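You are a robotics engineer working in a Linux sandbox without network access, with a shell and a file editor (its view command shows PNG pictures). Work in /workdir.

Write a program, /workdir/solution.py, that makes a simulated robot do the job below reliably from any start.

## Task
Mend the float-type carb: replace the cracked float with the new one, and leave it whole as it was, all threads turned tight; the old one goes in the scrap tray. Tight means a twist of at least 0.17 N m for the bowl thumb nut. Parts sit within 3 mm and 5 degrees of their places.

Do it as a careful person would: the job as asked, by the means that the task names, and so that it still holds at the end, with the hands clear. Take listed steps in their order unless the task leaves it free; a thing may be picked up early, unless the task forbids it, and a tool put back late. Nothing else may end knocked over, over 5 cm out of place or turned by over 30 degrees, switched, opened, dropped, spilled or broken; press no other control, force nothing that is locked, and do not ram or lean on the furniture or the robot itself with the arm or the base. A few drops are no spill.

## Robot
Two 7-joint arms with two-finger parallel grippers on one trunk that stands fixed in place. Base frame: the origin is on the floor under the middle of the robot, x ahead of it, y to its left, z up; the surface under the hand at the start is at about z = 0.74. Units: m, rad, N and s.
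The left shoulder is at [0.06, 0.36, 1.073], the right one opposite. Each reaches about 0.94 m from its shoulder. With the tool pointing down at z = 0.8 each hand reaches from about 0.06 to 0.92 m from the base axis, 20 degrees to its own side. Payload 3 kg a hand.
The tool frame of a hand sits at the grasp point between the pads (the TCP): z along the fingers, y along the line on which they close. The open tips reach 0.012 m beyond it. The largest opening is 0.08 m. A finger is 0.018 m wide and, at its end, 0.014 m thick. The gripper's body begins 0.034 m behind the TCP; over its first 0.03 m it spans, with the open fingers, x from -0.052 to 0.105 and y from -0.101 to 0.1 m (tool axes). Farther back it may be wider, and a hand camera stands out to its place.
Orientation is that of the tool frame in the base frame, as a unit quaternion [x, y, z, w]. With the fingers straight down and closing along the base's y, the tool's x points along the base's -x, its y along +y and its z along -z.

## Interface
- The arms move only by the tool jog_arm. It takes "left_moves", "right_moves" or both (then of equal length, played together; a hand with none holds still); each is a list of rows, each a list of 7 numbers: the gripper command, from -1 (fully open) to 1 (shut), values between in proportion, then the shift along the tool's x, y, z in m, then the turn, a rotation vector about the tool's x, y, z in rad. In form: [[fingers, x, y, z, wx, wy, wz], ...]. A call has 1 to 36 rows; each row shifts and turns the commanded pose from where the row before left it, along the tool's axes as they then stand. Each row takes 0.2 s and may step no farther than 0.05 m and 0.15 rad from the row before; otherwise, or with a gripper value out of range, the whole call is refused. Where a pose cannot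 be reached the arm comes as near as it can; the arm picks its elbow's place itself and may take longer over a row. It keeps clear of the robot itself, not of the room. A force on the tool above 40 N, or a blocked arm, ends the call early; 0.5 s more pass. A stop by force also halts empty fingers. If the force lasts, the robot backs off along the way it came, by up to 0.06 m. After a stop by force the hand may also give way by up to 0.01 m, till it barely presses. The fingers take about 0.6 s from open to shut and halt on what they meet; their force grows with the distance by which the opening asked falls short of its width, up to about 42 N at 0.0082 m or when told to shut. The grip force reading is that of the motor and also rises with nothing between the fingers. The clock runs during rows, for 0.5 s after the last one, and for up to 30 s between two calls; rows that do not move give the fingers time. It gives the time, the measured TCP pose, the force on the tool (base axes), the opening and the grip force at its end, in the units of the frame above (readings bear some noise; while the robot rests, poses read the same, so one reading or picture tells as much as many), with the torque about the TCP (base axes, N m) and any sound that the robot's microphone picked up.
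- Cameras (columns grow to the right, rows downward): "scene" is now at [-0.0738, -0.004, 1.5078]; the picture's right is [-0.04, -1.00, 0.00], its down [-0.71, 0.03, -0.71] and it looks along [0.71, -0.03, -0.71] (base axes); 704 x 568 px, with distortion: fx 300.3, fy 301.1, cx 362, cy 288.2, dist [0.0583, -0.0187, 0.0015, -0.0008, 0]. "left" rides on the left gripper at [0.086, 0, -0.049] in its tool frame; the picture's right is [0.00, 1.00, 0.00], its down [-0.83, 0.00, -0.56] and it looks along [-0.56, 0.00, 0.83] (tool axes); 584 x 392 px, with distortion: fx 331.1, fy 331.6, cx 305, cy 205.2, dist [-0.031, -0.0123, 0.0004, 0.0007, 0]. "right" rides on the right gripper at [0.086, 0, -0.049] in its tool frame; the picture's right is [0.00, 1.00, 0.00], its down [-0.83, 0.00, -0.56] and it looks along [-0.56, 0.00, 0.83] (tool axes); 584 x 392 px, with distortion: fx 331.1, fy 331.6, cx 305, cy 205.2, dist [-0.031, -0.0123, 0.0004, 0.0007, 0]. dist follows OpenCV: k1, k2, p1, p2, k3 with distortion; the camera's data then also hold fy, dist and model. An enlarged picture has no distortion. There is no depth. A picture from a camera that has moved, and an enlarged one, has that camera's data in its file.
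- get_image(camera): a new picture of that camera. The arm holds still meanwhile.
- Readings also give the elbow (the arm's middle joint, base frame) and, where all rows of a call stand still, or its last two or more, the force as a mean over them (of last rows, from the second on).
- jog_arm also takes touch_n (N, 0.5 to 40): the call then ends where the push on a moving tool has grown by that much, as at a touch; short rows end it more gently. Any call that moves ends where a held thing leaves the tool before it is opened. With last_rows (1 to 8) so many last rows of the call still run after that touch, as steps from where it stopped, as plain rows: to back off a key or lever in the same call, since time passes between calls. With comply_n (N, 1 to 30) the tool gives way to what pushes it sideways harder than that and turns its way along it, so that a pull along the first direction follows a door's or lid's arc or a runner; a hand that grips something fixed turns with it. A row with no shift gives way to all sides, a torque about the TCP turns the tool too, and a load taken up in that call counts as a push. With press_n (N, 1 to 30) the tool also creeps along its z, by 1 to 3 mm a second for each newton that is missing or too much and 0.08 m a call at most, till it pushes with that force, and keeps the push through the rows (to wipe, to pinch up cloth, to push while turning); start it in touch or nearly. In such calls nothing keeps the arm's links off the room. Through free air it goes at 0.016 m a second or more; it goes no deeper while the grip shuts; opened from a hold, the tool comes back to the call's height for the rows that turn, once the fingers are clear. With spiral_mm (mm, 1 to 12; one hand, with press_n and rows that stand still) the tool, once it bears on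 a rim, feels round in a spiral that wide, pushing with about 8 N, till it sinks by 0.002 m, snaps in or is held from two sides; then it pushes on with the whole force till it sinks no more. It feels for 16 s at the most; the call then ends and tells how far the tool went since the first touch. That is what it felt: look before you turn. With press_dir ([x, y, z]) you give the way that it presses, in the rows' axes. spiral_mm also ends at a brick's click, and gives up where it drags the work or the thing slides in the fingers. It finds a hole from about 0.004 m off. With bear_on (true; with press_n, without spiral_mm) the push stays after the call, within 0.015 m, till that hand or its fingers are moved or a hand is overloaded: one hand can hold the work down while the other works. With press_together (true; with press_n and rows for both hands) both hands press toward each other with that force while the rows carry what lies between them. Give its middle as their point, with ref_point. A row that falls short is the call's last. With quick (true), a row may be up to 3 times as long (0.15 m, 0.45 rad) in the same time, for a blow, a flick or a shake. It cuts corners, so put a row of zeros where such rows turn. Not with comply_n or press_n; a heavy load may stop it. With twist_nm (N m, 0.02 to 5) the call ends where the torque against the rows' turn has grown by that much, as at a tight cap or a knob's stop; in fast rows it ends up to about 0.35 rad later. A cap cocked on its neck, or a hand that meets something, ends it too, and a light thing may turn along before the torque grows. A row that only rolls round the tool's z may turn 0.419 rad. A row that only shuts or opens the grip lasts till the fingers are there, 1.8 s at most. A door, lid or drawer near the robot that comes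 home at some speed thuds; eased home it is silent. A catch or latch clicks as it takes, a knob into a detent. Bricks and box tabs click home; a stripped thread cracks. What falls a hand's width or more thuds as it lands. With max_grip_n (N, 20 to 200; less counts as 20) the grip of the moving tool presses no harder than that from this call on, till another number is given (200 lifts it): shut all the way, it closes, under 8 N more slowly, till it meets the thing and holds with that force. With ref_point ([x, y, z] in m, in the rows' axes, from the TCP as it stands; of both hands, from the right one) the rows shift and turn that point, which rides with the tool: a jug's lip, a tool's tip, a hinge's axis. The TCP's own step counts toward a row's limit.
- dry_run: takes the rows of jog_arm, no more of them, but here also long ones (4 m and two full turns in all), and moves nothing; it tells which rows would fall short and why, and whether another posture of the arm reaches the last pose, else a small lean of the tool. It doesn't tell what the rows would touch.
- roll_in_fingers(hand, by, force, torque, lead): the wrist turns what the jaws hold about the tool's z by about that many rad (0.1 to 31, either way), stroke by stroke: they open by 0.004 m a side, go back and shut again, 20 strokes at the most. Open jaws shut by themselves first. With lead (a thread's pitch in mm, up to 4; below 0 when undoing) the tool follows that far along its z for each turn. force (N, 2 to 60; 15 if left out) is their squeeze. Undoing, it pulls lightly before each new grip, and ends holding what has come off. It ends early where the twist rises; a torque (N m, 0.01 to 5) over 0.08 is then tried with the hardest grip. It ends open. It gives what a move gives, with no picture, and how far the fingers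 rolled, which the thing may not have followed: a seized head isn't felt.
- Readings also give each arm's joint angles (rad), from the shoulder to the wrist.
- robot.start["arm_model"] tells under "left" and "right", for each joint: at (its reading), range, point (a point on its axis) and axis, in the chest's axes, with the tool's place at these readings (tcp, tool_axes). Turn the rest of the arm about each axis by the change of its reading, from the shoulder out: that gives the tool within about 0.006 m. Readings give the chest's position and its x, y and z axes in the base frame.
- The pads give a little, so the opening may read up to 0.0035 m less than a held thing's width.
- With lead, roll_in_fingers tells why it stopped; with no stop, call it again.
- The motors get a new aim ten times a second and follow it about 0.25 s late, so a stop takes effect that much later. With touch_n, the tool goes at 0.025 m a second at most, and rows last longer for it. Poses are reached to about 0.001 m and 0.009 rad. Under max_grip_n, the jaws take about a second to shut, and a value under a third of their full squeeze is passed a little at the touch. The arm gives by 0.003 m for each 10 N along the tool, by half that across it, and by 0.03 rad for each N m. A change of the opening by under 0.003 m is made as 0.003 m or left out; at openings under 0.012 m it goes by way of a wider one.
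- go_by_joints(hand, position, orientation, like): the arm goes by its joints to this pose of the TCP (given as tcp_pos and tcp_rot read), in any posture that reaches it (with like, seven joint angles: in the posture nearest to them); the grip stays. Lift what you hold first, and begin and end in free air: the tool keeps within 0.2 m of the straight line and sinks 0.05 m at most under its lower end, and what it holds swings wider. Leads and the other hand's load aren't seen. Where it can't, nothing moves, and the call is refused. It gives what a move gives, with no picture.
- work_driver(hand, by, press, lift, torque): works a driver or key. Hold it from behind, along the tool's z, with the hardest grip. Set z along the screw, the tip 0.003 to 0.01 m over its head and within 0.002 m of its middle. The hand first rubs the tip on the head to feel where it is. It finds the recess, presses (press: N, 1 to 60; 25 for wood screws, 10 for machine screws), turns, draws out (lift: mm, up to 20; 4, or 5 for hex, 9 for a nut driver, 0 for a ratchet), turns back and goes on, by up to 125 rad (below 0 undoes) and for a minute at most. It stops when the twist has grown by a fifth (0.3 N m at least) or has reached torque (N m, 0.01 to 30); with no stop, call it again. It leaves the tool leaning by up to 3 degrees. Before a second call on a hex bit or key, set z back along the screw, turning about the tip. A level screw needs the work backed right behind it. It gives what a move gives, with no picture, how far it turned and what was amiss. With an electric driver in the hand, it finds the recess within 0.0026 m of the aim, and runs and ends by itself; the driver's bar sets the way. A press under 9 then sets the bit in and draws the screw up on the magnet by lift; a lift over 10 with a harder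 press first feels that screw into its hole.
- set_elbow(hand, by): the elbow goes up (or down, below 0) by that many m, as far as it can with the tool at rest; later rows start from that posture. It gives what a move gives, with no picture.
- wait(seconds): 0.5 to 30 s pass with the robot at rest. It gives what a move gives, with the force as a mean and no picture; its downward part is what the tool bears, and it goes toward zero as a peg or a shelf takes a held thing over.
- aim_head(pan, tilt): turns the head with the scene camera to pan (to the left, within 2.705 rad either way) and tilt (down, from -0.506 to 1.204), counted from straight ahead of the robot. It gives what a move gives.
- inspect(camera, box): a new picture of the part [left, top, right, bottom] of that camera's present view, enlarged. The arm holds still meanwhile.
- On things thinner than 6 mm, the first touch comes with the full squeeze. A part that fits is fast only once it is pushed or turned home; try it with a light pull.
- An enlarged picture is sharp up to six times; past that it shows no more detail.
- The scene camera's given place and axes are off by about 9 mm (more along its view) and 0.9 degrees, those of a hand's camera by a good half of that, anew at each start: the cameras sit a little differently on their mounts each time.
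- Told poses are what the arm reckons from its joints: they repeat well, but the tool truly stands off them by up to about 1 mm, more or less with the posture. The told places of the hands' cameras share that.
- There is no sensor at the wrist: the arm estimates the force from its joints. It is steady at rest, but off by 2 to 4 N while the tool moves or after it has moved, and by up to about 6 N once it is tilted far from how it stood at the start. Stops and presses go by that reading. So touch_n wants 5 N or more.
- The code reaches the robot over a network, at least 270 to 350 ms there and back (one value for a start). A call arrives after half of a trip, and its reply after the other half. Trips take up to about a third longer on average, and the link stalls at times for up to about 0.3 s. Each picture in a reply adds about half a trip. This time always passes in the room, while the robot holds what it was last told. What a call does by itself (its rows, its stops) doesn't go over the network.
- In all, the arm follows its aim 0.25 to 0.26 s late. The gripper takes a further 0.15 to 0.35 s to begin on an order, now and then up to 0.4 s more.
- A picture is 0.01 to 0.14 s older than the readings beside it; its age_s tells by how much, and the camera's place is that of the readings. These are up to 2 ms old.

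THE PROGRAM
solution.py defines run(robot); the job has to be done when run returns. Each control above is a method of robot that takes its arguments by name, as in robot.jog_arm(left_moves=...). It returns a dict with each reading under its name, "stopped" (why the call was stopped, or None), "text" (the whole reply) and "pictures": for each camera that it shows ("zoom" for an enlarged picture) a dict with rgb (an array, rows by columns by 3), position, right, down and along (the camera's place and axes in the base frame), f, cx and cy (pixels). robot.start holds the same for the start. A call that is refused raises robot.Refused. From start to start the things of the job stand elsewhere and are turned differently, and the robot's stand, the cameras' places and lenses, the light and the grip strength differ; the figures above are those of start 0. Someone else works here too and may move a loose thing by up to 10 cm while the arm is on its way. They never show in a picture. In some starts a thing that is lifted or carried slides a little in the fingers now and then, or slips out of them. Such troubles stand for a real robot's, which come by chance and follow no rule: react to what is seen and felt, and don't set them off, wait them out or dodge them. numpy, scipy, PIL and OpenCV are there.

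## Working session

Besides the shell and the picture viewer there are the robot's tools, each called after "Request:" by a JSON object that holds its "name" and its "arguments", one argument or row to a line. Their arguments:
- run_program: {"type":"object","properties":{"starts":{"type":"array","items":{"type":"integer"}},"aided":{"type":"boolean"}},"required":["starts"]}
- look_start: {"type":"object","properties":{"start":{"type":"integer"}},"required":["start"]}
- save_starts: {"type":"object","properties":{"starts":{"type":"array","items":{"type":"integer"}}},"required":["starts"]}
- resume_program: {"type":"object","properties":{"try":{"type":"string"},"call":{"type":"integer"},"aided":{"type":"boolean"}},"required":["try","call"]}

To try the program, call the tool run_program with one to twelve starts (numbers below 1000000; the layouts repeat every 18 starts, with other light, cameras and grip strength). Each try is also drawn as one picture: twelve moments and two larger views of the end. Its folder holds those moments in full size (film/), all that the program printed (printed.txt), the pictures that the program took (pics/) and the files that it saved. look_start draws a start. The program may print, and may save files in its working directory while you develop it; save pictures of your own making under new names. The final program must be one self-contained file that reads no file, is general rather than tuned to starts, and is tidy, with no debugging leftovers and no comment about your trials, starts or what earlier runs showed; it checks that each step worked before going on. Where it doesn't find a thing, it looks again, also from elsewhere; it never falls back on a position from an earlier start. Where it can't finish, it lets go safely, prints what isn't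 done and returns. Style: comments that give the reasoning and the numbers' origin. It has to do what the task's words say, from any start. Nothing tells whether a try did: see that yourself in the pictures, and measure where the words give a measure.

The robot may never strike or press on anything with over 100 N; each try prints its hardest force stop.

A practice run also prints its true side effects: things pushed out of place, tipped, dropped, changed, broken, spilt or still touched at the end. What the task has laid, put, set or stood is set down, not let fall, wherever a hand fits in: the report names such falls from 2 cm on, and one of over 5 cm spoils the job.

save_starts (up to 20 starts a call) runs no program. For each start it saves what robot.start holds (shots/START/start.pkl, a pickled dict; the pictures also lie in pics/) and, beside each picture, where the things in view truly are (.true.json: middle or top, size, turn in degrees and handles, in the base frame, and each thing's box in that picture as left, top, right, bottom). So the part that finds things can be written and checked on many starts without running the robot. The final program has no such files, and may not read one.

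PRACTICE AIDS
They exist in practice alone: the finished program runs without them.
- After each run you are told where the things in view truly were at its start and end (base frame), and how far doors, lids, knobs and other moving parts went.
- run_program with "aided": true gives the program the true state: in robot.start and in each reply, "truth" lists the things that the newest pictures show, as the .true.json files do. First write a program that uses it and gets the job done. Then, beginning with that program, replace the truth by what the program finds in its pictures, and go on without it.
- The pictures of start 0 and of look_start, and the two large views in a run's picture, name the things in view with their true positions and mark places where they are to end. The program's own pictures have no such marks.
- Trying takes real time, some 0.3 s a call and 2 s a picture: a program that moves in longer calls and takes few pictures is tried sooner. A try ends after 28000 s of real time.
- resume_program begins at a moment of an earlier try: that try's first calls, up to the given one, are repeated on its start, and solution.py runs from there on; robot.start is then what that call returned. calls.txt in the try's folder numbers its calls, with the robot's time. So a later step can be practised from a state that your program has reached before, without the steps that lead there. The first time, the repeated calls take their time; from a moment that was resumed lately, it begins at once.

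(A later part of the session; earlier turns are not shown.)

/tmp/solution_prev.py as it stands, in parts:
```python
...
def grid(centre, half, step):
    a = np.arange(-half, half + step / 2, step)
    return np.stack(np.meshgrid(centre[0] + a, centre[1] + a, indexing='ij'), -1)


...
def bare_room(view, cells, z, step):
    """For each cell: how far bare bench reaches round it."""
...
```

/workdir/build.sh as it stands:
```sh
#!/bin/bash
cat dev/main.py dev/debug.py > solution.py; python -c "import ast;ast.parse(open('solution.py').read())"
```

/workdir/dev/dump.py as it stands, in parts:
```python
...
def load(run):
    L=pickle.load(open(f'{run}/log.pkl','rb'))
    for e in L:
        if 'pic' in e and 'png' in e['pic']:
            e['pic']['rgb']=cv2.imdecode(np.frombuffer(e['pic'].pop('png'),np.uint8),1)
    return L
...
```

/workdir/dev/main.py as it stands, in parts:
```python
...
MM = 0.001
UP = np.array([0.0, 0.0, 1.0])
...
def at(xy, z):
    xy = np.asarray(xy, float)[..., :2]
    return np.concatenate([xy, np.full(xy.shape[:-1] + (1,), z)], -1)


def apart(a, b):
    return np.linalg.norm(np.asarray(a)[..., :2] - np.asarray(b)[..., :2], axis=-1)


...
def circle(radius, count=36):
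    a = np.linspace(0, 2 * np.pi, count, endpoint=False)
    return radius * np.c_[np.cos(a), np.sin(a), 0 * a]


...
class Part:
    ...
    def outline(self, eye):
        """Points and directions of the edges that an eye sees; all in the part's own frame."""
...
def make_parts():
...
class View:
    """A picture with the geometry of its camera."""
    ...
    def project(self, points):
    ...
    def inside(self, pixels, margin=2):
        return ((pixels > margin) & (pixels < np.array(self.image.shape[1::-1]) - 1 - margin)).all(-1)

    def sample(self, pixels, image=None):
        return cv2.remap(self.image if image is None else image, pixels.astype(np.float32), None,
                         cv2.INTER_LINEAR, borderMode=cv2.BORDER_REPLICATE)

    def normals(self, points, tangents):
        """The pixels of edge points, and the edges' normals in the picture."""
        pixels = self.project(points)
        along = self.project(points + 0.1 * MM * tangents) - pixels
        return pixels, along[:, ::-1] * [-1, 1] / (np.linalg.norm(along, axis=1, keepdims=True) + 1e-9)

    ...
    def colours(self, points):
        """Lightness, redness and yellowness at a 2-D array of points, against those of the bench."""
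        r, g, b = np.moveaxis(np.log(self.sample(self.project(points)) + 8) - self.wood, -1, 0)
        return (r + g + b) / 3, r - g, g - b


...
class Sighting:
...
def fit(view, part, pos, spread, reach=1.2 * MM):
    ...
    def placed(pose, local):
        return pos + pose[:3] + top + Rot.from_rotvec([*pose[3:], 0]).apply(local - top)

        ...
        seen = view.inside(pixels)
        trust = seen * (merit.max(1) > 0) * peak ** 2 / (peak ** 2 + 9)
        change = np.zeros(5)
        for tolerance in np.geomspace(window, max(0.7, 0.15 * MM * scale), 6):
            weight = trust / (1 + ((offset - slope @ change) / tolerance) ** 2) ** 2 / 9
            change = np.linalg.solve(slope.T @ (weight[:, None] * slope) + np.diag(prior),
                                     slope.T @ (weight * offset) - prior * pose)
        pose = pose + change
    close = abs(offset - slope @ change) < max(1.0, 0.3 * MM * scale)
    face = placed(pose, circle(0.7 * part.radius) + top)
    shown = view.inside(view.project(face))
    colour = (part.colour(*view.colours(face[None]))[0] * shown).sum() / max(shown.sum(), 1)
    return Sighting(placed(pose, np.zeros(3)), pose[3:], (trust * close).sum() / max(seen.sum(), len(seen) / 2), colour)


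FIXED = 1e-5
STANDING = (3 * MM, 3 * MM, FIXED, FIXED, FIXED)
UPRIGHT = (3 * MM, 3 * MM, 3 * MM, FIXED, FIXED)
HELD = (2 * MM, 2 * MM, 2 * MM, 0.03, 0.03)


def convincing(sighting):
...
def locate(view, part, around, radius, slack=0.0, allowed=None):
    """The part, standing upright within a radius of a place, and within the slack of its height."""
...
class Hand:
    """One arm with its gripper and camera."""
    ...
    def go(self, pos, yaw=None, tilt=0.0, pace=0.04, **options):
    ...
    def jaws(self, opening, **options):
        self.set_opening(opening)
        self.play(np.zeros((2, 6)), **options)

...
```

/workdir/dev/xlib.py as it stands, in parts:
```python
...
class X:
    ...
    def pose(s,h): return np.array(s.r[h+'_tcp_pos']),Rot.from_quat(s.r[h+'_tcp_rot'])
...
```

```bash
cd /workdir && cat dev/t4.py dev/dump.py mont.py; sed -n '/def draw/,/^def /p' dev/v1.py; python - <<'EOF'
import pickle
d=pickle.load(open('runs/012_start15/views.pkl','rb'))
for i,v in enumerate(d['views']):
    print(i, v['call'], v['hand'], [u[0] for u in v['uses'] if u[0]!='fit'] or [u[1][0] for u in v['uses'][:1]], end=' | ')
print(d['views'][50]['truth'].get('float bowl'))
EOF
```

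```text
import sys,pickle,time; sys.path.insert(0,'dev')
from main import *; from dump import load
np.set_printoptions(precision=4,suppress=True,linewidth=200)
M=pickle.load(open('dev/mounts.pkl','rb'))
nut,washer,bowl,old,new=make_parts()
for st in (1,3,5,7,10,11):
    L=load(f'runs/011_start{st}')
    T={t['name']:t for e in L[:4] for t in e['truth'] if 'centre' in t}
    C=at(T['float bowl']['centre'],0.74)
    v=View(L[1]['pic']); front=np.array([0.62,0,0.74]); v.learn_wood(front)
    print(st,'scene',[c-C for c in find_carbs(v,front,0.35)],find_tray(v,front,0.45),T['scrap tray']['centre'],T['scrap tray']['yaw'])
    V=[View(e['pic'],Rot.from_quat(e['read'][e['cam']+'_tcp_rot']),M[st]) for e in L[2:13]]
    V[0].learn_wood(C)
    for v in V: v.wood=V[0].wood
    t=find_tray(V[0],C,0.3)
    print('  hand',[c-C for c in find_carbs(V[0],C,0.08)],t and (t[0],np.degrees(t[1])),'facing',[np.degrees(best_turn(v,C,rectangle(*PLATE),1.5*MM,range(90,270))) for v in V[:2]])
    for k in (2,4): print('  nut',locate(V[k],nut,C+0.1*UP,0.035,slack=0.018))
    t0=time.time(); s=locate(V[8],new,C,0.27); print('  float',s,round(time.time()-t0,2))
    s=locate(V[9],new,at(T['new float']['centre'],0.74),0.012); print('  close',s,s and np.degrees(notch_direction(V[9],new,s.pos)),T['new float']['centre'],T['new float']['yaw']+90)
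    print('  cloud',len(stereo(V[0],V[1],0.74)), bare_room(V[0],grid(C,0.16,0.002),0.74,0.002).max())
import pickle,sys,cv2,numpy as np
from PIL import Image
def load(run):
    L=pickle.load(open(f'{run}/log.pkl','rb'))
    for e in L:
        if 'pic' in e and 'png' in e['pic']:
            e['pic']['rgb']=cv2.imdecode(np.frombuffer(e['pic'].pop('png'),np.uint8),1)
    return L
if __name__=='__main__':
    L=load(sys.argv[1])
    for i,e in enumerate(L):
        Image.fromarray(e['pic']['rgb']).save(f'pics/l/{i:02d}_{e["tag"]}.png')
        print(i,e['tag'],e['cam'],e['pic']['rgb'].shape,round(e['pic']['f']),[k for k in e['pic'] if k!='rgb'] if i<4 else '')
import sys
from PIL import Image, ImageDraw
def mont(files,out,cols=3,w=584):
    ims=[Image.open(f).convert('RGB') for f in files]
    ims=[i.resize((w,int(i.height*w/i.width))) for i in ims]
    h=max(i.height for i in ims)
    rows=(len(ims)+cols-1)//cols
    W=Image.new('RGB',(w*cols,h*rows))
    for k,i in enumerate(ims):
        ImageDraw.Draw(i).text((3,3),'/'.join(files[k].split('/')[-3:]),fill=(255,0,255))
        W.paste(i,((k%cols)*w,(k//cols)*h))
    W.save(out)
if __name__=='__main__':
    mont(sys.argv[4:],sys.argv[1],int(sys.argv[2]),int(sys.argv[3]))
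def draw(view,dbg):
    im=cv2.resize(view.pic['rgb'],None,fx=2,fy=2,interpolation=cv2.INTER_CUBIC).copy()
    for uv,W in dbg:
        for p,w in zip(uv,W): cv2.circle(im,tuple(int(v) for v in np.round((p-OFF+0.5)*2-0.5)),1,(0,255,0) if w>0.3 else (255,0,255),-1)
    return im
0 4 None ['find_tray', 'find_carbs'] | 1 6 right ['find_carbs'] | 2 8 right ['locate'] | 3 10 right ['locate'] | 4 12 right ['locate'] | 5 14 right ['locate'] | 6 16 right ['locate'] | 7 18 right ['locate'] | 8 20 right ['locate'] | 9 22 right ['locate'] | 10 28 right [] | 11 30 right ['find_tray'] | 12 32 right ['locate', 'spot'] | 13 34 right [] | 14 36 right ['stereo'] | 15 46 right ['thumb nut'] | 16 115 right ['bare_room'] | 17 122 right ['locate', 'spot'] | 18 132 right ['fibre washer'] | 19 136 right ['bare_room'] | 20 138 right ['bare_room'] | 21 140 right [] | 22 142 right ['stereo'] | 23 149 right ['locate', 'spot'] | 24 159 right ['float bowl'] | 25 163 right ['bare_room'] | 26 165 right ['bare_room'] | 27 172 right ['locate', 'spot'] | 28 179 right ['cracked float'] | 29 183 right ['find_tray'] | 30 185 right [] | 31 187 right ['stereo'] | 32 194 right ['locate', 'spot'] | 33 196 right ['locate', 'spot'] | 34 198 right ['locate', 'notch_direction'] | 35 200 right ['locate', 'notch_direction'] | 36 202 right ['locate'] | 37 206 right ['new float'] | 38 210 right ['new float'] | 39 213 right ['bare_room'] | 40 215 right ['bare_room'] | 41 222 right ['locate', 'spot'] | 42 224 right ['locate', 'notch_direction'] | 43 226 right ['locate', 'notch_direction'] | 44 228 right ['locate'] | 45 232 right ['new float'] | 46 236 right ['new float'] | 47 248 right ['spot'] | 48 250 right ['locate', 'spot'] | 49 252 right ['locate'] | 50 254 right ['locate'] | 51 258 right ['float bowl'] | 52 262 right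 ['float bowl'] | 53 274 right ['spot'] | 54 276 right ['locate', 'spot'] | 55 278 right ['locate'] | 56 280 right ['locate'] | 57 285 right ['fibre washer'] | 58 291 right ['locate', 'spot'] | 59 293 right ['locate', 'spot'] | 60 295 right ['locate', 'spot'] | 61 297 right ['locate', 'spot'] | 62 299 right ['locate', 'spot'] | 63 301 right ['locate'] | 64 303 right ['locate'] | 65 308 right ['fibre washer'] | 66 311 right ['bare_room'] | {'name': 'float bowl', 'centre': [0.392, 0.132, 0.759], 'size': [0.054, 0.053, 0.038], 'yaw': -90.0, 'tilt': 0, 'foot_top_z': [0.74, 0.778]}
```

```bash
cd /workdir && cat > dev/vl.py <<'EOF'
import sys,pickle; sys.path.insert(0,'/workdir/dev')
import numpy as np, cv2
import main
from main import *
np.set_printoptions(precision=4,suppress=True,linewidth=200)
def loadv(run):
    d=pickle.load(open(f'/workdir/runs/{run}/views.pkl','rb')); V=[]
    for e in d['views']:
        pic=dict(e['pic'],rgb=cv2.imdecode(np.frombuffer(e['jpg'],np.uint8),1)[...,::-1].copy())
        v=View(pic,Rot.from_quat(e['tool']),e['mount'],e['wood']); v.e=e; V.append(v)
    d['V']=V
    return d
def overlay(v,part=None,pos=None,lean=(0,0),k=1):
    im=cv2.resize(v.picture['rgb'],None,fx=k,fy=k,interpolation=cv2.INTER_CUBIC).copy()
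    if part is not None:
        pts,_=part.outline(v.eye-pos); top=part.height*UP
        P=pos+top+Rot.from_rotvec([*lean,0]).apply(pts-top)
        for p in v.project(P): cv2.circle(im,tuple(int(a) for a in np.round((p+0.5)*k-0.5)),1,(0,255,0),-1)
    return im
def sheet(ims,out,cols=3,w=584,labels=None):
    ims=[cv2.resize(i,(w,int(i.shape[0]*w/i.shape[1])),interpolation=cv2.INTER_AREA) for i in ims]
    h=max(i.shape[0] for i in ims); rows=-(-len(ims)//cols)
    W=np.zeros((h*rows,w*cols,3),np.uint8)
    for k,i in enumerate(ims):
        i=i.copy()
        if labels: cv2.putText(i,str(labels[k]),(3,14),0,0.5,(255,0,255),1)
        W[k//cols*h:k//cols*h+i.shape[0],k%cols*w:k%cols*w+w]=i
    cv2.imwrite(out,W[...,::-1])
if __name__=='__main__':
    d=loadv(sys.argv[1]); ids=[int(a) for a in sys.argv[4:]]
    sheet([d['V'][i].picture['rgb'] for i in ids],'/workdir/pics/s.png',int(sys.argv[2]),int(sys.argv[3]),ids)
EOF
python - <<'EOF'
import sys; sys.path.insert(0,'/workdir/dev')
from vl import *
d=loadv('012_start15'); V=d['V']; P={p.name:p for p in make_parts()}
ims=[]
for i in (15,18,24,28,37,57):
    u=[u for u in V[i].e['uses'] if u[0]=='fit'][0]
    ims.append(overlay(V[i],P[u[1][0]],u[2]['pos'],u[2]['lean'],2))
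sheet(ims,'/workdir/pics/s.png',3,584)
EOF
```

```text
(no output)
```

View /workdir/pics/s.png

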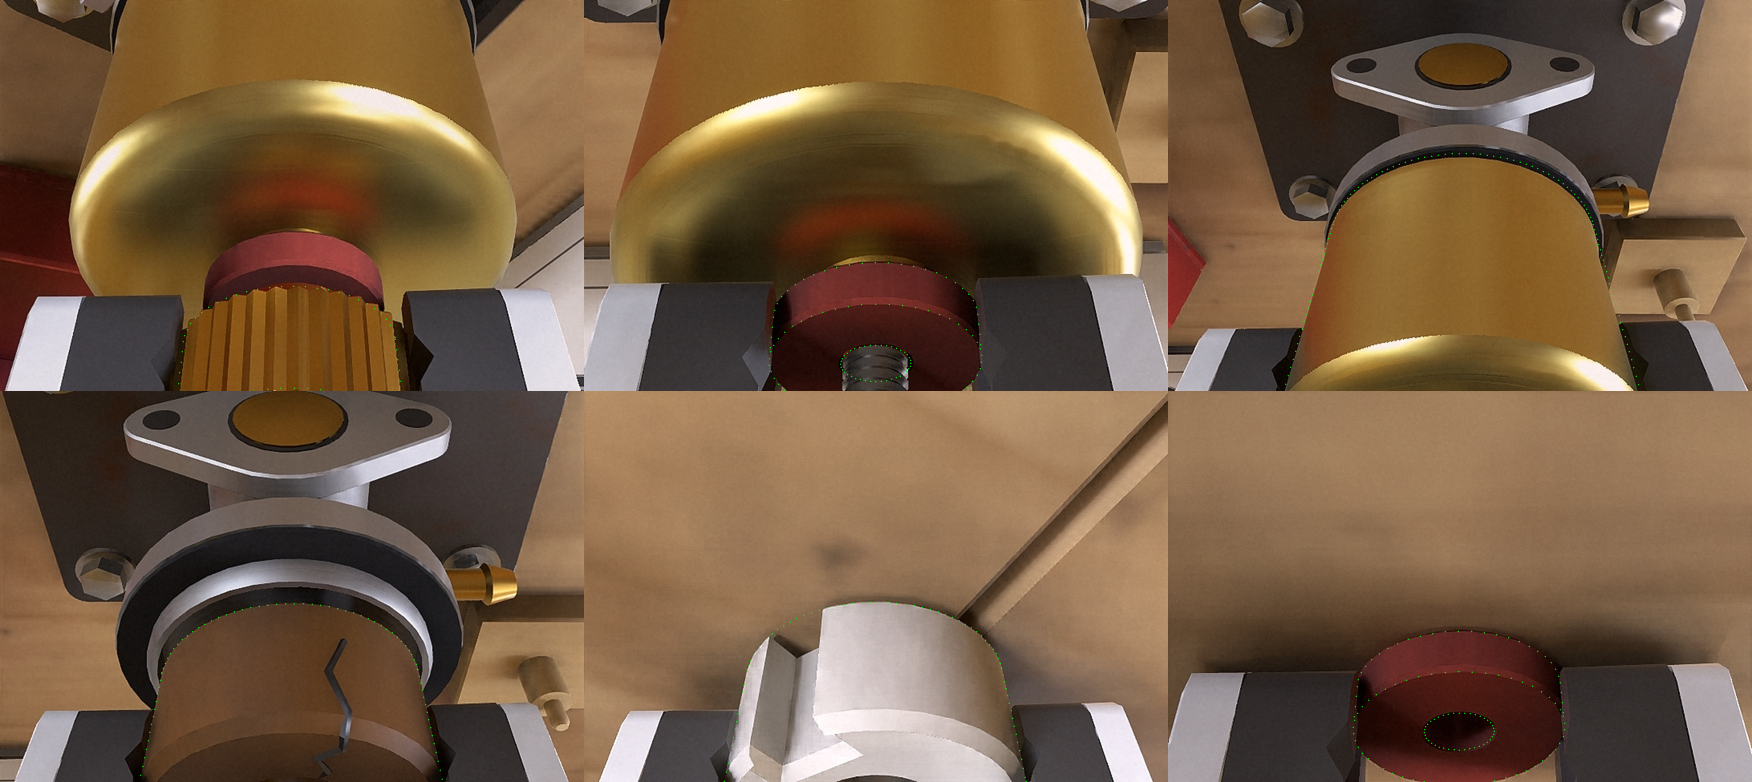

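```bash
cd /workdir && cp dev/main.py dev/main_012.py && python - <<'EOF'
import re
s=open('dev/main.py').read()
old=s[s.index("    close = abs(offset - slope @ change) < max(1.0"):s.index("FIXED = 1e-5")]
new='''    close = abs(offset - slope @ change) < max(1.0, 0.3 * MM * scale)
    found, along = pixels + offset[:, None] * normals, normals[:, ::-1] * [-1, 1]
    ahead, behind = view.sample(np.stack([found + 0.5 * along, found - 0.5 * along]), image)
    askew = ((ahead - behind) ** 2).sum(1)
    parallel = np.maximum(peak ** 2 - askew, 0) / (peak ** 2 + askew + 1e-6)
    face = placed(pose, circle(0.7 * part.radius) + top)
    shown = view.inside(view.project(face))
    colour = (part.colour(*view.colours(face[None]))[0] * shown).sum() / max(shown.sum(), 1)
    edges = (trust * close * parallel).sum() / max(seen.sum(), len(seen) / 2)
    return Sighting(placed(pose, np.zeros(3)), pose[3:], edges, colour)


'''
open('dev/main.py','w').write(s.replace(old,new))
EOF
cat > dev/t6.py <<'EOF'
from vl import *
import main
N={'thumb nut':'bowl thumb nut','fibre washer':'fiber washer'}
rec=[]
_fit=main.fit
def fit(view,part,pos,spread,**k):
    r=_fit(view,part,pos,spread,**k); rec.append(r); return r
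main.fit=fit
import collections
T=collections.defaultdict(list);F=collections.defaultdict(list)
for run in sys.argv[1:]:
    d=loadv(run)
    for i,v in enumerate(d['V']):
        if v.e['hand'] is None or v.wood is None or 'dist' not in v.picture or v.picture['f']>400: continue
        mid=v.eye+v.axes[:,2]*(d['table']-v.eye[2])/v.axes[2,2]
        for p in make_parts():
            rec.clear(); locate(v,p,at(mid,d['table']),0.27)
            t=v.e['truth'].get(N.get(p.name,p.name))
            for r in rec:
                if r.colour<0.4: continue
                if t and apart(r.pos,t['centre'])<0.004 and t['foot_top_z'][0]<0.747: T[p.name].append((round(r.edges,2),round(r.colour,1),run[-2:],i))
                else: F[p.name].append((round(r.edges,2),round(r.colour,1),run[-2:],i))
for n in F:
    print(n); print('  true',[(float(a),float(b),c,d) for a,b,c,d in sorted(T[n])[:6]],len(T[n]),np.median([t[0] for t in T[n]]) if T[n] else ''); print('  false',[(float(a),float(b),c,d) for a,b,c,d in sorted(F[n])[::-1][:6]])
EOF
cd dev && python t6.py 012_start15 012_start7
```

```text
float bowl
  true [(0.64, 1.0, '15', 41), (0.76, 0.7, 't7', 27), (0.77, 0.9, 't7', 23), (0.8, 0.6, 't7', 25), (0.8, 0.8, 't7', 26), (0.82, 0.9, '15', 40)] 9 0.8
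  false [(0.51, 0.5, '15', 14), (0.48, 0.4, '15', 53), (0.4, 0.5, '15', 47), (0.38, 0.5, '15', 13), (0.37, 1.0, 't7', 22), (0.33, 0.5, 't7', 12)]
new float
  true [(0.34, 1.0, 't7', 19), (0.4, 1.0, 't7', 16), (0.43, 1.0, 't7', 22), (0.44, 1.0, '15', 25), (0.74, 0.8, '15', 26), (0.84, 1.0, 't7', 13)] 26 0.9
  false [(0.47, 0.7, '15', 61), (0.46, 0.6, '15', 59), (0.44, 0.8, 't7', 14), (0.44, 0.7, 't7', 26), (0.41, 0.7, 't7', 12), (0.41, 0.7, 't7', 12)]
thumb nut
  true [(0.67, 1.0, '15', 17), (0.67, 1.0, '15', 62), (0.73, 1.0, '15', 66), (0.74, 1.0, '15', 40), (0.74, 1.0, '15', 41), (0.74, 1.0, '15', 60)] 24 0.78
  false [(0.48, 0.9, 't7', 27), (0.48, 0.7, 't7', 32), (0.47, 0.8, 't7', 37), (0.46, 0.8, 't7', 36), (0.46, 0.8, 't7', 31), (0.45, 0.8, 't7', 34)]
cracked float
  true [(0.53, 1.0, '15', 32), (0.63, 1.0, 't7', 28), (0.65, 1.0, '15', 62), (0.78, 1.0, '15', 61), (0.82, 1.0, '15', 59)] 5 0.65
  false [(0.77, 1.0, '15', 13), (0.67, 1.0, '15', 66), (0.67, 1.0, '15', 39), (0.67, 0.9, '15', 14), (0.61, 1.0, '15', 33), (0.5, 1.0, '15', 58)]
```

```bash
cd /workdir/dev && cat > t7.py <<'EOF'
from vl import *
import main
rec=[]
_fit=main.fit
def fit(view,part,pos,spread,**k):
    r=_fit(view,part,pos,spread,**k); rec.append(r); return r
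main.fit=fit
N={'thumb nut':'bowl thumb nut','fibre washer':'fiber washer'}
P=dict(zip('nwbof',make_parts())); D={}
ims=[];labs=[]
for a in sys.argv[1:]:
    run,i,p,kind=a.split(':'); d=D.setdefault(run,None) or loadv(run); D[run]=d; v=d['V'][int(i)]; p=P[p]
    mid=v.eye+v.axes[:,2]*(d['table']-v.eye[2])/v.axes[2,2]
    rec.clear(); locate(v,p,at(mid,d['table']),0.27)
    t=v.e['truth'].get(N.get(p.name,p.name))
    c=[r for r in rec if r.colour>0.4 and bool(t and apart(r.pos,t['centre'])<0.004)==(kind=='t')]
    r=max(c,key=lambda r:r.edges)
    im=overlay(v,p,r.pos,r.lean,3); u=(v.project(r.pos)*3).astype(int); u=np.clip(u,[200,150],np.array(im.shape[1::-1])-[200,150])
    ims.append(im[u[1]-150:u[1]+150,u[0]-200:u[0]+200]); labs.append(f'{a} {r.edges:.2f}')
sheet(ims,'/workdir/pics/s.png',4,400,labs)
EOF
python t7.py 012_start15:14:b:f 012_start15:61:f:f 012_start7:19:f:t 012_start7:27:n:f 012_start15:13:o:f 012_start15:66:o:f 012_start15:33:o:f 012_start15:32:o:t
```

```text
(no output)
```

View /workdir/pics/s.png

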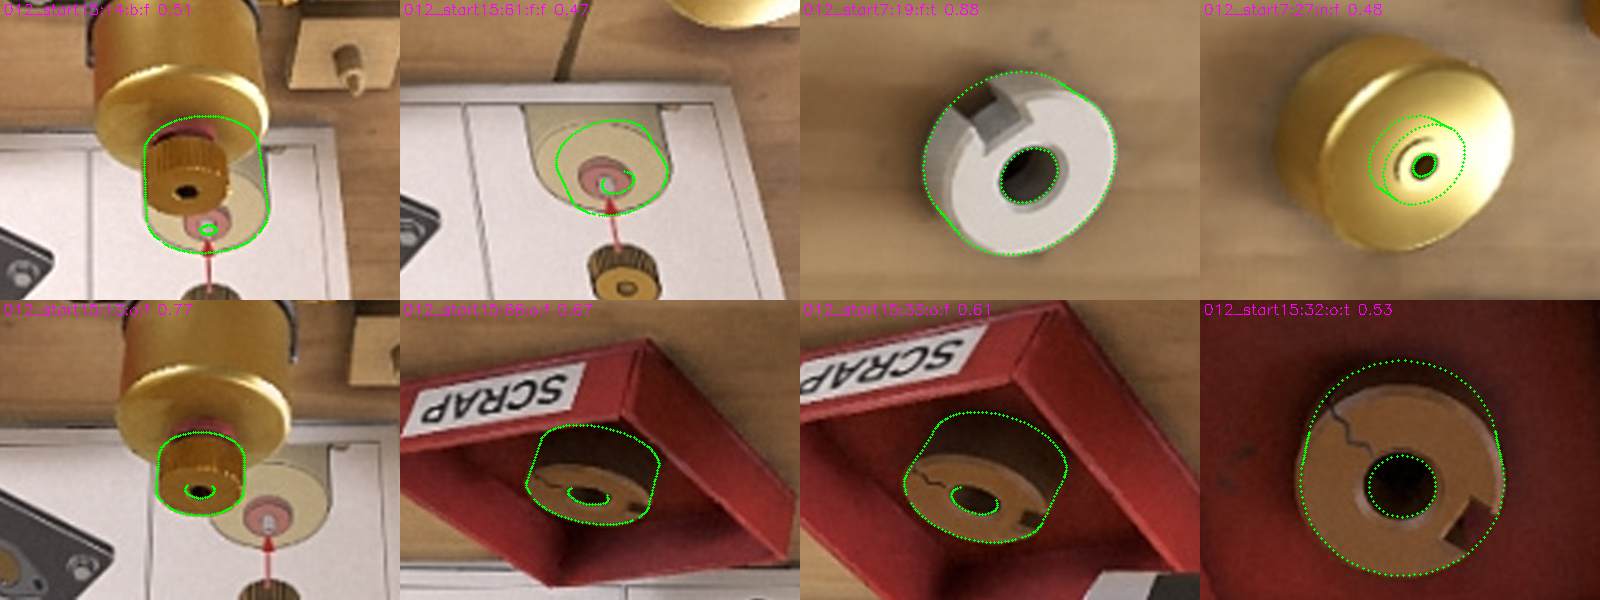

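```bash
cd /workdir/dev && cat > t8.py <<'EOF'
from vl import *
ims=[];labs=[]
for a in sys.argv[1:]:
    run,i=a.split(':'); d=loadv(run); v=d['V'][int(i)]
    cells=grid(d['carb']+[-0.14,0,0],0.16,0.002)
    room=bare_room(v,cells,d['table'],0.002)
    top=v.sample(v.project(at(cells,d['table']))).astype(np.uint8)
    m=top.copy(); m[room==0]//=3; m[room>0.035,1]=255; m[room>0.05,2]=255
    ims+= [v.picture['rgb'],np.hstack([top[::-1,::-1],m[::-1,::-1]])]; labs+=[a,'']
sheet(ims,'/workdir/pics/s.png',4,480,labs)
EOF
python t8.py 012_start15:16 012_start15:19 012_start15:25 012_start15:39 012_start7:16 012_start7:19
```

```text
(no output)
```

View /workdir/pics/s.png

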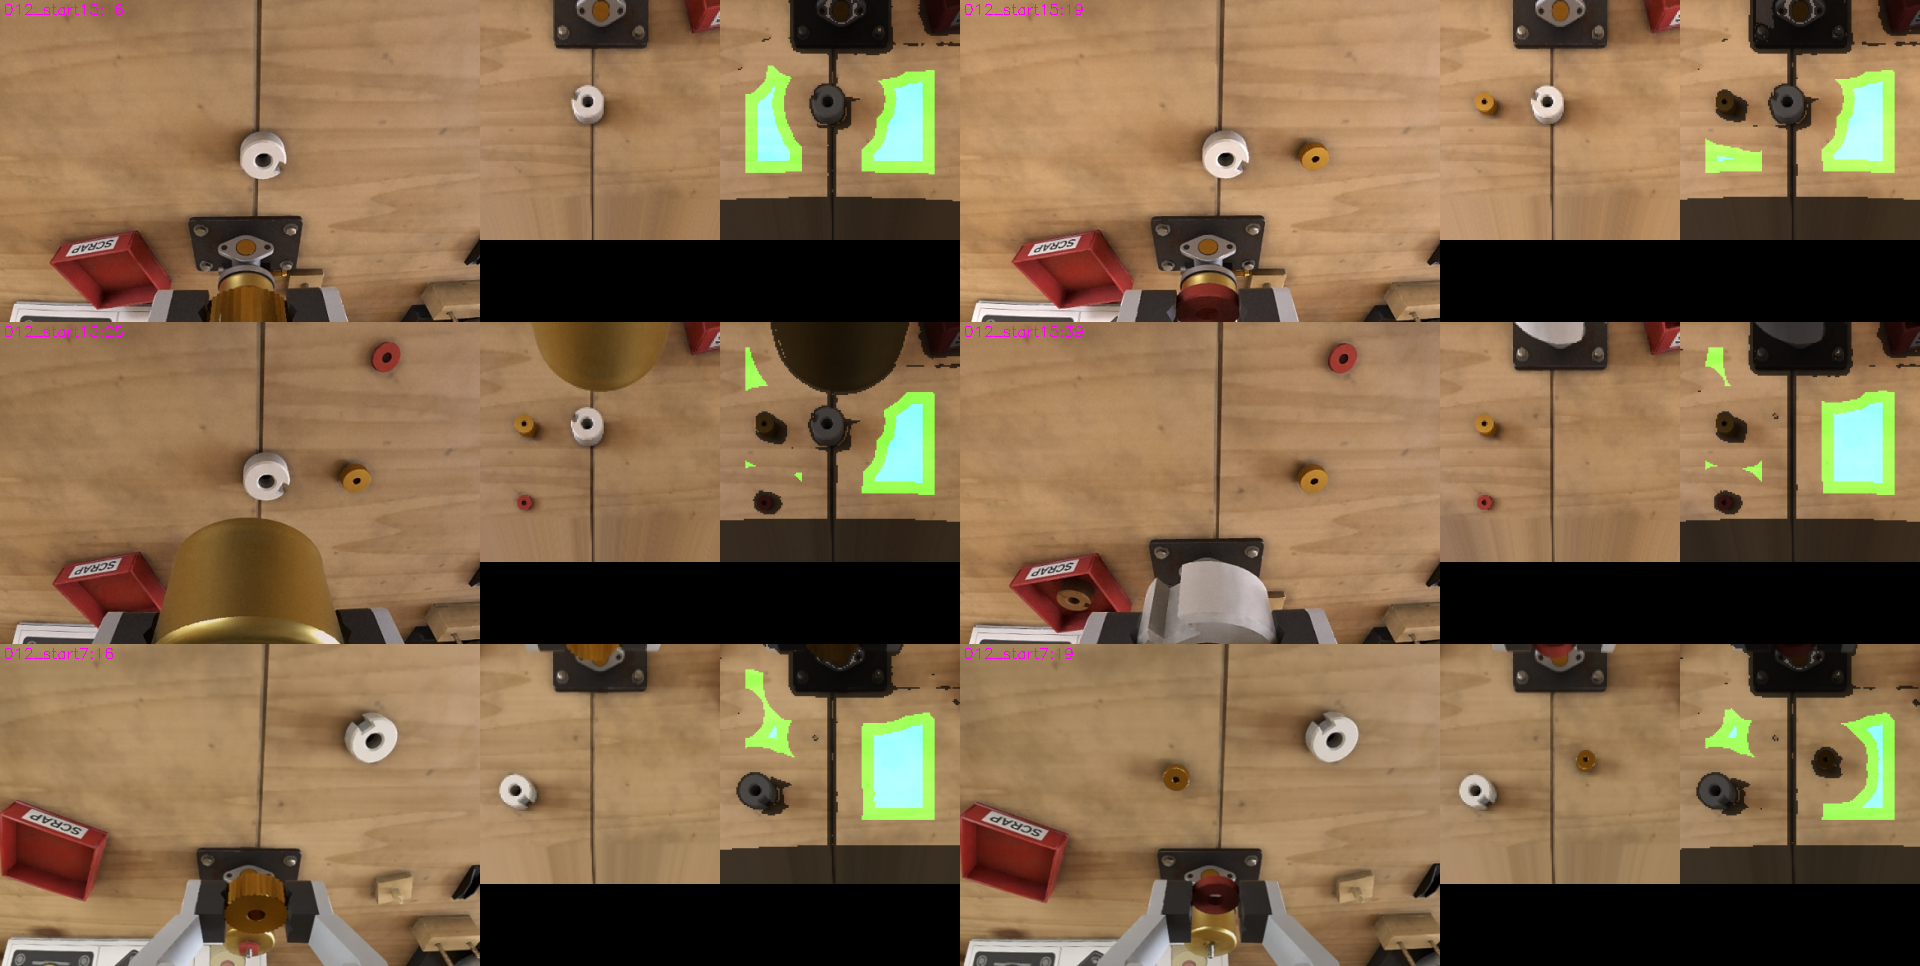

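```bash
cd /workdir/dev && grep -E "look_in_hand|> (take|put_on|park|set_down|scrap)|heard" ../runs/012_start15/log.txt | sed 's/  */ /g' | cut -c1-200 | grep -E "look_in|heard"; python - <<'EOF'
from vl import *
d=loadv('012_start15'); V=d['V']
ims=[]
for a,b in ((37,38),(45,46),(51,52)):
    A,B=V[a].picture['rgb'],V[b].picture['rgb']
    print(A.shape,B.shape,V[a].picture['cx'],V[b].picture['cx'],V[a].picture['cy'],V[b].picture['cy'])
    ims+=[A,B,np.dstack([A[...,0],B[...,1],B[...,2]])]
sheet(ims,'/workdir/pics/s.png',3,500)
EOF
```

```text
 46 71.8 < look_in_hand thumb nut [0.0004 0. 0.0127] = ([-0.0021 -0.0003 0.0143],[ 0.0107 -0.0054 -0. ],0.4529) TRUE [0.67, 0.0] z[0.84, 0.854] yaw-90.0 tilt0 [0.0s]
132 228.4 < look_in_hand fibre washer [-0.0007 -0. 0.012 ] = ([-0.0027 0.0001 0.0132],[0.0039 0.0113 0. ],0.9227) TRUE [0.67, 0.0] z[0.837, 0.841] yaw-90.0 tilt0 [0.0s]
159 272.6 < look_in_hand float bowl [0.0001 0. 0.0302] = ([0.0007 0.0005 0.0304],[-0.0044 0.0212 -0.0002],0.9079) TRUE [0.67, -0.001] z[0.798, 0.837] yaw-90.0 tilt0 [0.0s]
179 310.9 < look_in_hand cracked float [-0.0001 -0. 0.0197] = ([ 0.0006 -0. 0.0194],[ 0.0025 -0.0018 -0. ],0.8934) TRUE [0.67, 0.0] z[0.802, 0.821] yaw-90.0 tilt0 [0.0s]
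206 362.9 < look_in_hand new float [ 0.0002 -0. 0.02 ] = ([ 0.0011 -0.0003 0.0196],[-0.0004 0.0009 0. ],0.8238) TRUE [0.544, 0.015] z[0.74, 0.759] yaw-25.0 tilt0 [0.0s]
210 368.9 < look_in_hand new float [ 0.0002 -0. 0.02 ] = ([0.0017 0.0006 0.02 ],[-0.001 -0.0005 0. ],0.8275) TRUE [0.67, -0.001] z[0.863, 0.883] yaw-90.0 tilt0 [0.0s]
232 409.5 < look_in_hand new float [ 0.0003 -0. 0.0196] = ([ 0.0011 -0.0001 0.0192],[ 0.0005 -0.0022 -0. ],0.8176) TRUE [0.466, 0.172] z[0.74, 0.759] yaw125.0 tilt0 [0.0s]
236 417.5 < look_in_hand new float [ 0.0003 -0. 0.0196] = ([ 0.0018 -0.0003 0.0193],[ 0.004 -0.0003 0. ],0.8413) TRUE [0.669, -0.001] z[0.862, 0.881] yaw-89.0 tilt0 [0.0s]
258 459.3 < look_in_hand float bowl [-0.0005 -0. 0.0294] = ([-0.0002 -0.0002 0.0296],[0.0008 0.019 0.0002],0.8698) TRUE [0.392, 0.131] z[0.74, 0.779] yaw-90.0 tilt0 [0.0s]
262 465.6 < look_in_hand float bowl [-0.0005 -0. 0.0294] = ([-0.0005 -0.0006 0.029 ],[ 0.0109 0.0156 -0. ],0.8883) TRUE [0.671, 0.0] z[0.863, 0.902] yaw-90.0 tilt0 [0.0s]
285 505.1 < look_in_hand fibre washer [0.0001 0. 0.0133] = ([-0.0023 -0.0002 0.0146],[0.001 0.011 0.0001],0.866) TRUE [0.449, 0.1] z[0.74, 0.744] yaw-131.0 tilt0 [0.0s]
287 508.8 | heard: thud
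308 551.8 < look_in_hand fibre washer [0.0045 0. 0.0151] = ([0.0003 0.0001 0.0167],[-0.0008 0.005 0.0003],0.8564) TRUE [0.487, 0.083] z[0.74, 0.744] yaw-63.0 tilt0 [0.0s]
(391, 584, 3) (391, 584, 3) 298.6 298.6 62.9 62.9
(391, 584, 3) (391, 584, 3) 298.6 298.6 64.2 64.2
(391, 584, 3) (391, 584, 3) 297.1 297.9 109.6 109.3
```

View /workdir/pics/s.png

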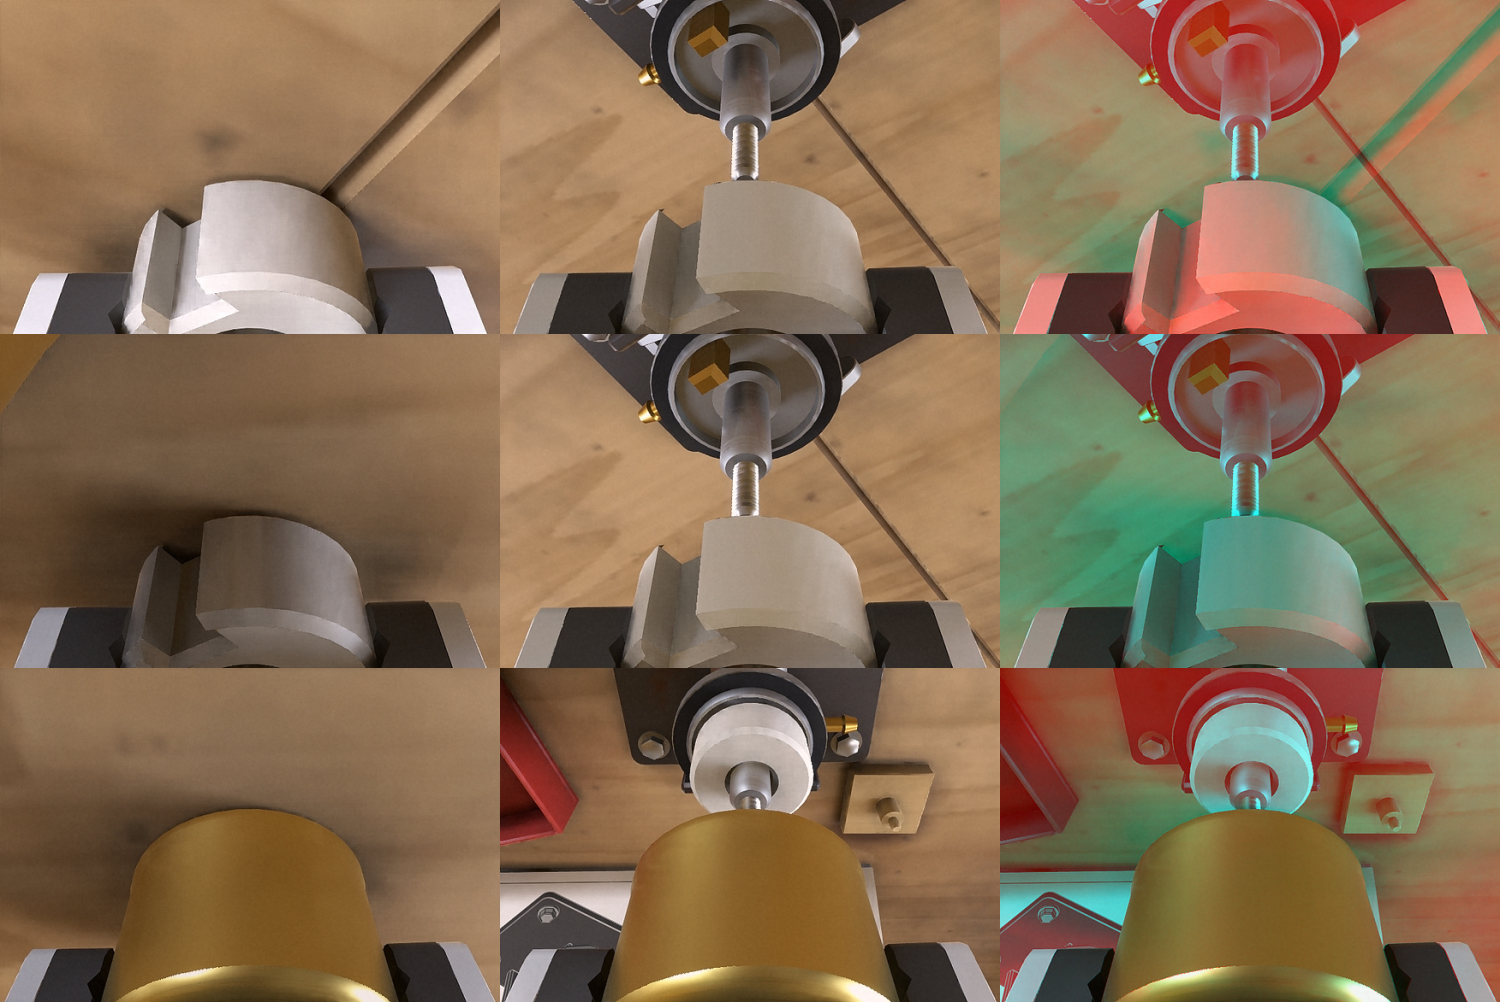

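```bash
cd /workdir && sed -n 283,290p runs/012_start15/calls.txt | cut -c1-150; cat dev/main.py > solution.py && cat >> solution.py <<'EOF'

def run(robot):
    np.set_printoptions(precision=4, suppress=True, linewidth=220)
    h = Hand.__new__(Hand); h.robot = robot; h.name = 'right'; h.side = -1; h.reading = robot.start; h.yaws = (-1, 3.8); h.aim = (0.0, 0.0); h.fingers = 0.17
    ims = []
    def rep(tag, pic=True):
        print(tag, h.reading['t'], h.pos, h.width, h.reading['right_gripper_force'], h.reading['stopped'] and h.reading['stopped'][:60])
        if pic: ims.append(robot.inspect(camera='right', box=[225, 290, 375, 390])['pictures']['zoom']['rgb'])
    rep('start', False)
    h.jaws(0, max_grip_n=42); rep('shut')
    h.go(h.pos + 0.015 * UP); rep('lift')
    for i in range(2):
        h.reading = robot.wait(seconds=5); rep('wait')
    P = h.pos
    for i in range(4):
        h.go(P + [0.0, -0.07 * (1 - i % 2), 0]); rep('move')
    cv2.imwrite('hold.png', cv2.resize(np.vstack([np.hstack(ims[:4]), np.hstack(ims[4:8])]), None, fx=0.7, fy=0.7)[..., ::-1])
EOF
python -c "import ast;ast.parse(open('solution.py').read())"
```

```text
283 503.0 s jog_arm
284 505.1 s jog_arm
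285 505.5 s inspect
286 507.4 s jog_arm
287 508.8 s jog_arm
288 510.6 s jog_arm
289 512.2 s jog_arm
290 513.3 s jog_arm
```

Request:
{"name": "resume_program", "arguments": {
  "try": "012_start15",
  "call": 283,
  "aided": true
}}

```text
start 15: the program ran to its end; ended at 528 s after 16 calls; force stops 0; side effects: none; picture: runs/015_start15/film.png
truly, at the start (base frame, m): new float middle [0.544, 0.015, 0.749], turned -25.0 degrees; float bowl middle [0.67, 0.0, 0.817], turned -90.0 degrees; fiber washer middle [0.67, 0.0, 0.838], turned -90.0 degrees; bowl thumb nut middle [0.67, 0.0, 0.847], turned -90.0 degrees; scrap tray top [0.705, -0.159, 0.744], turned -76.0 degrees; push rod middle [0.773, 0.271, 0.801], turned -90.0 degrees; head nut middle [0.59, 0.33, 0.748], turned -90.0 degrees; push rod middle [0.774, 0.321, 0.801], turned -90.0 degrees; rocker arm middle [0.685, 0.295, 0.746], turned -90.0 degrees; head nut middle [0.59, 0.38, 0.748], turned -90.0 degrees; rocker arm middle [0.685, 0.35, 0.746], turned -90.0 degrees; push rod stand middle [0.775, 0.295, 0.758], turned -90.0 degrees; scrap tray middle [0.705, -0.159, 0.754], turned -76.0 degrees; rocker nut middle [0.65, 0.415, 0.749], turned -90.0 degrees; head nut middle [0.59, 0.43, 0.748], turned -90.0 degrees; washer peg middle [0.741, 0.075, 0.754], turned -91.0 degrees
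truly, at the end (base frame, m): new float middle [0.67, 0.0, 0.811], turned -89.0 degrees; float bowl middle [0.67, 0.0, 0.817], turned -90.0 degrees; fiber washer middle [0.448, 0.097, 0.742], turned -112.0 degrees; bowl thumb nut middle [0.547, 0.095, 0.747], turned 93.0 degrees; scrap tray top [0.705, -0.159, 0.744], turned -76.0 degrees; head nut middle [0.59, 0.33, 0.748], turned -90.0 degrees; washer peg middle [0.741, 0.075, 0.754], turned -91.0 degrees; rocker arm middle [0.685, 0.295, 0.746], turned -90.0 degrees; head nut middle [0.59, 0.38, 0.748], turned -90.0 degrees; rocker arm middle [0.685, 0.35, 0.746], turned -90.0 degrees; head nut middle [0.59, 0.43, 0.748], turned -90.0 degrees; scrap tray middle [0.705, -0.159, 0.754], turned -76.0 degrees; push rod middle [0.773, 0.271, 0.801], turned -90.0 degrees; head nut middle [0.59, 0.48, 0.748], turned -90.0 degrees; rocker nut middle [0.65, 0.415, 0.749], turned -90.0 degrees; push rod stand middle [0.775, 0.295, 0.758], turned -90.0 degrees
start 503.0 [0.4487 0.0995 0.7531] 0.0331 0.1 None
shut 505.1 [0.4486 0.0995 0.7532] 0.0183 39.1 None
lift 506.8 [0.4478 0.0989 0.7676] 0.0183 38.4 None
wait 513.2 [0.4479 0.099  0.7676] 0.0183 38.9 None
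wait 519.7 [0.4479 0.099  0.7676] 0.0183 38.9 None
move 521.5 [0.4485 0.0301 0.7689] 0.0183 39.3 None
move 523.4 [0.4478 0.098  0.7664] 0.0183 39.2 None
move 525.1 [0.4478 0.0901 0.7669] 0.0 30.1 stopped in row 1 (right hand): the held thing left the tool;
move 526.8 [0.4478 0.0989 0.7677] 0.0 29.9 None
```

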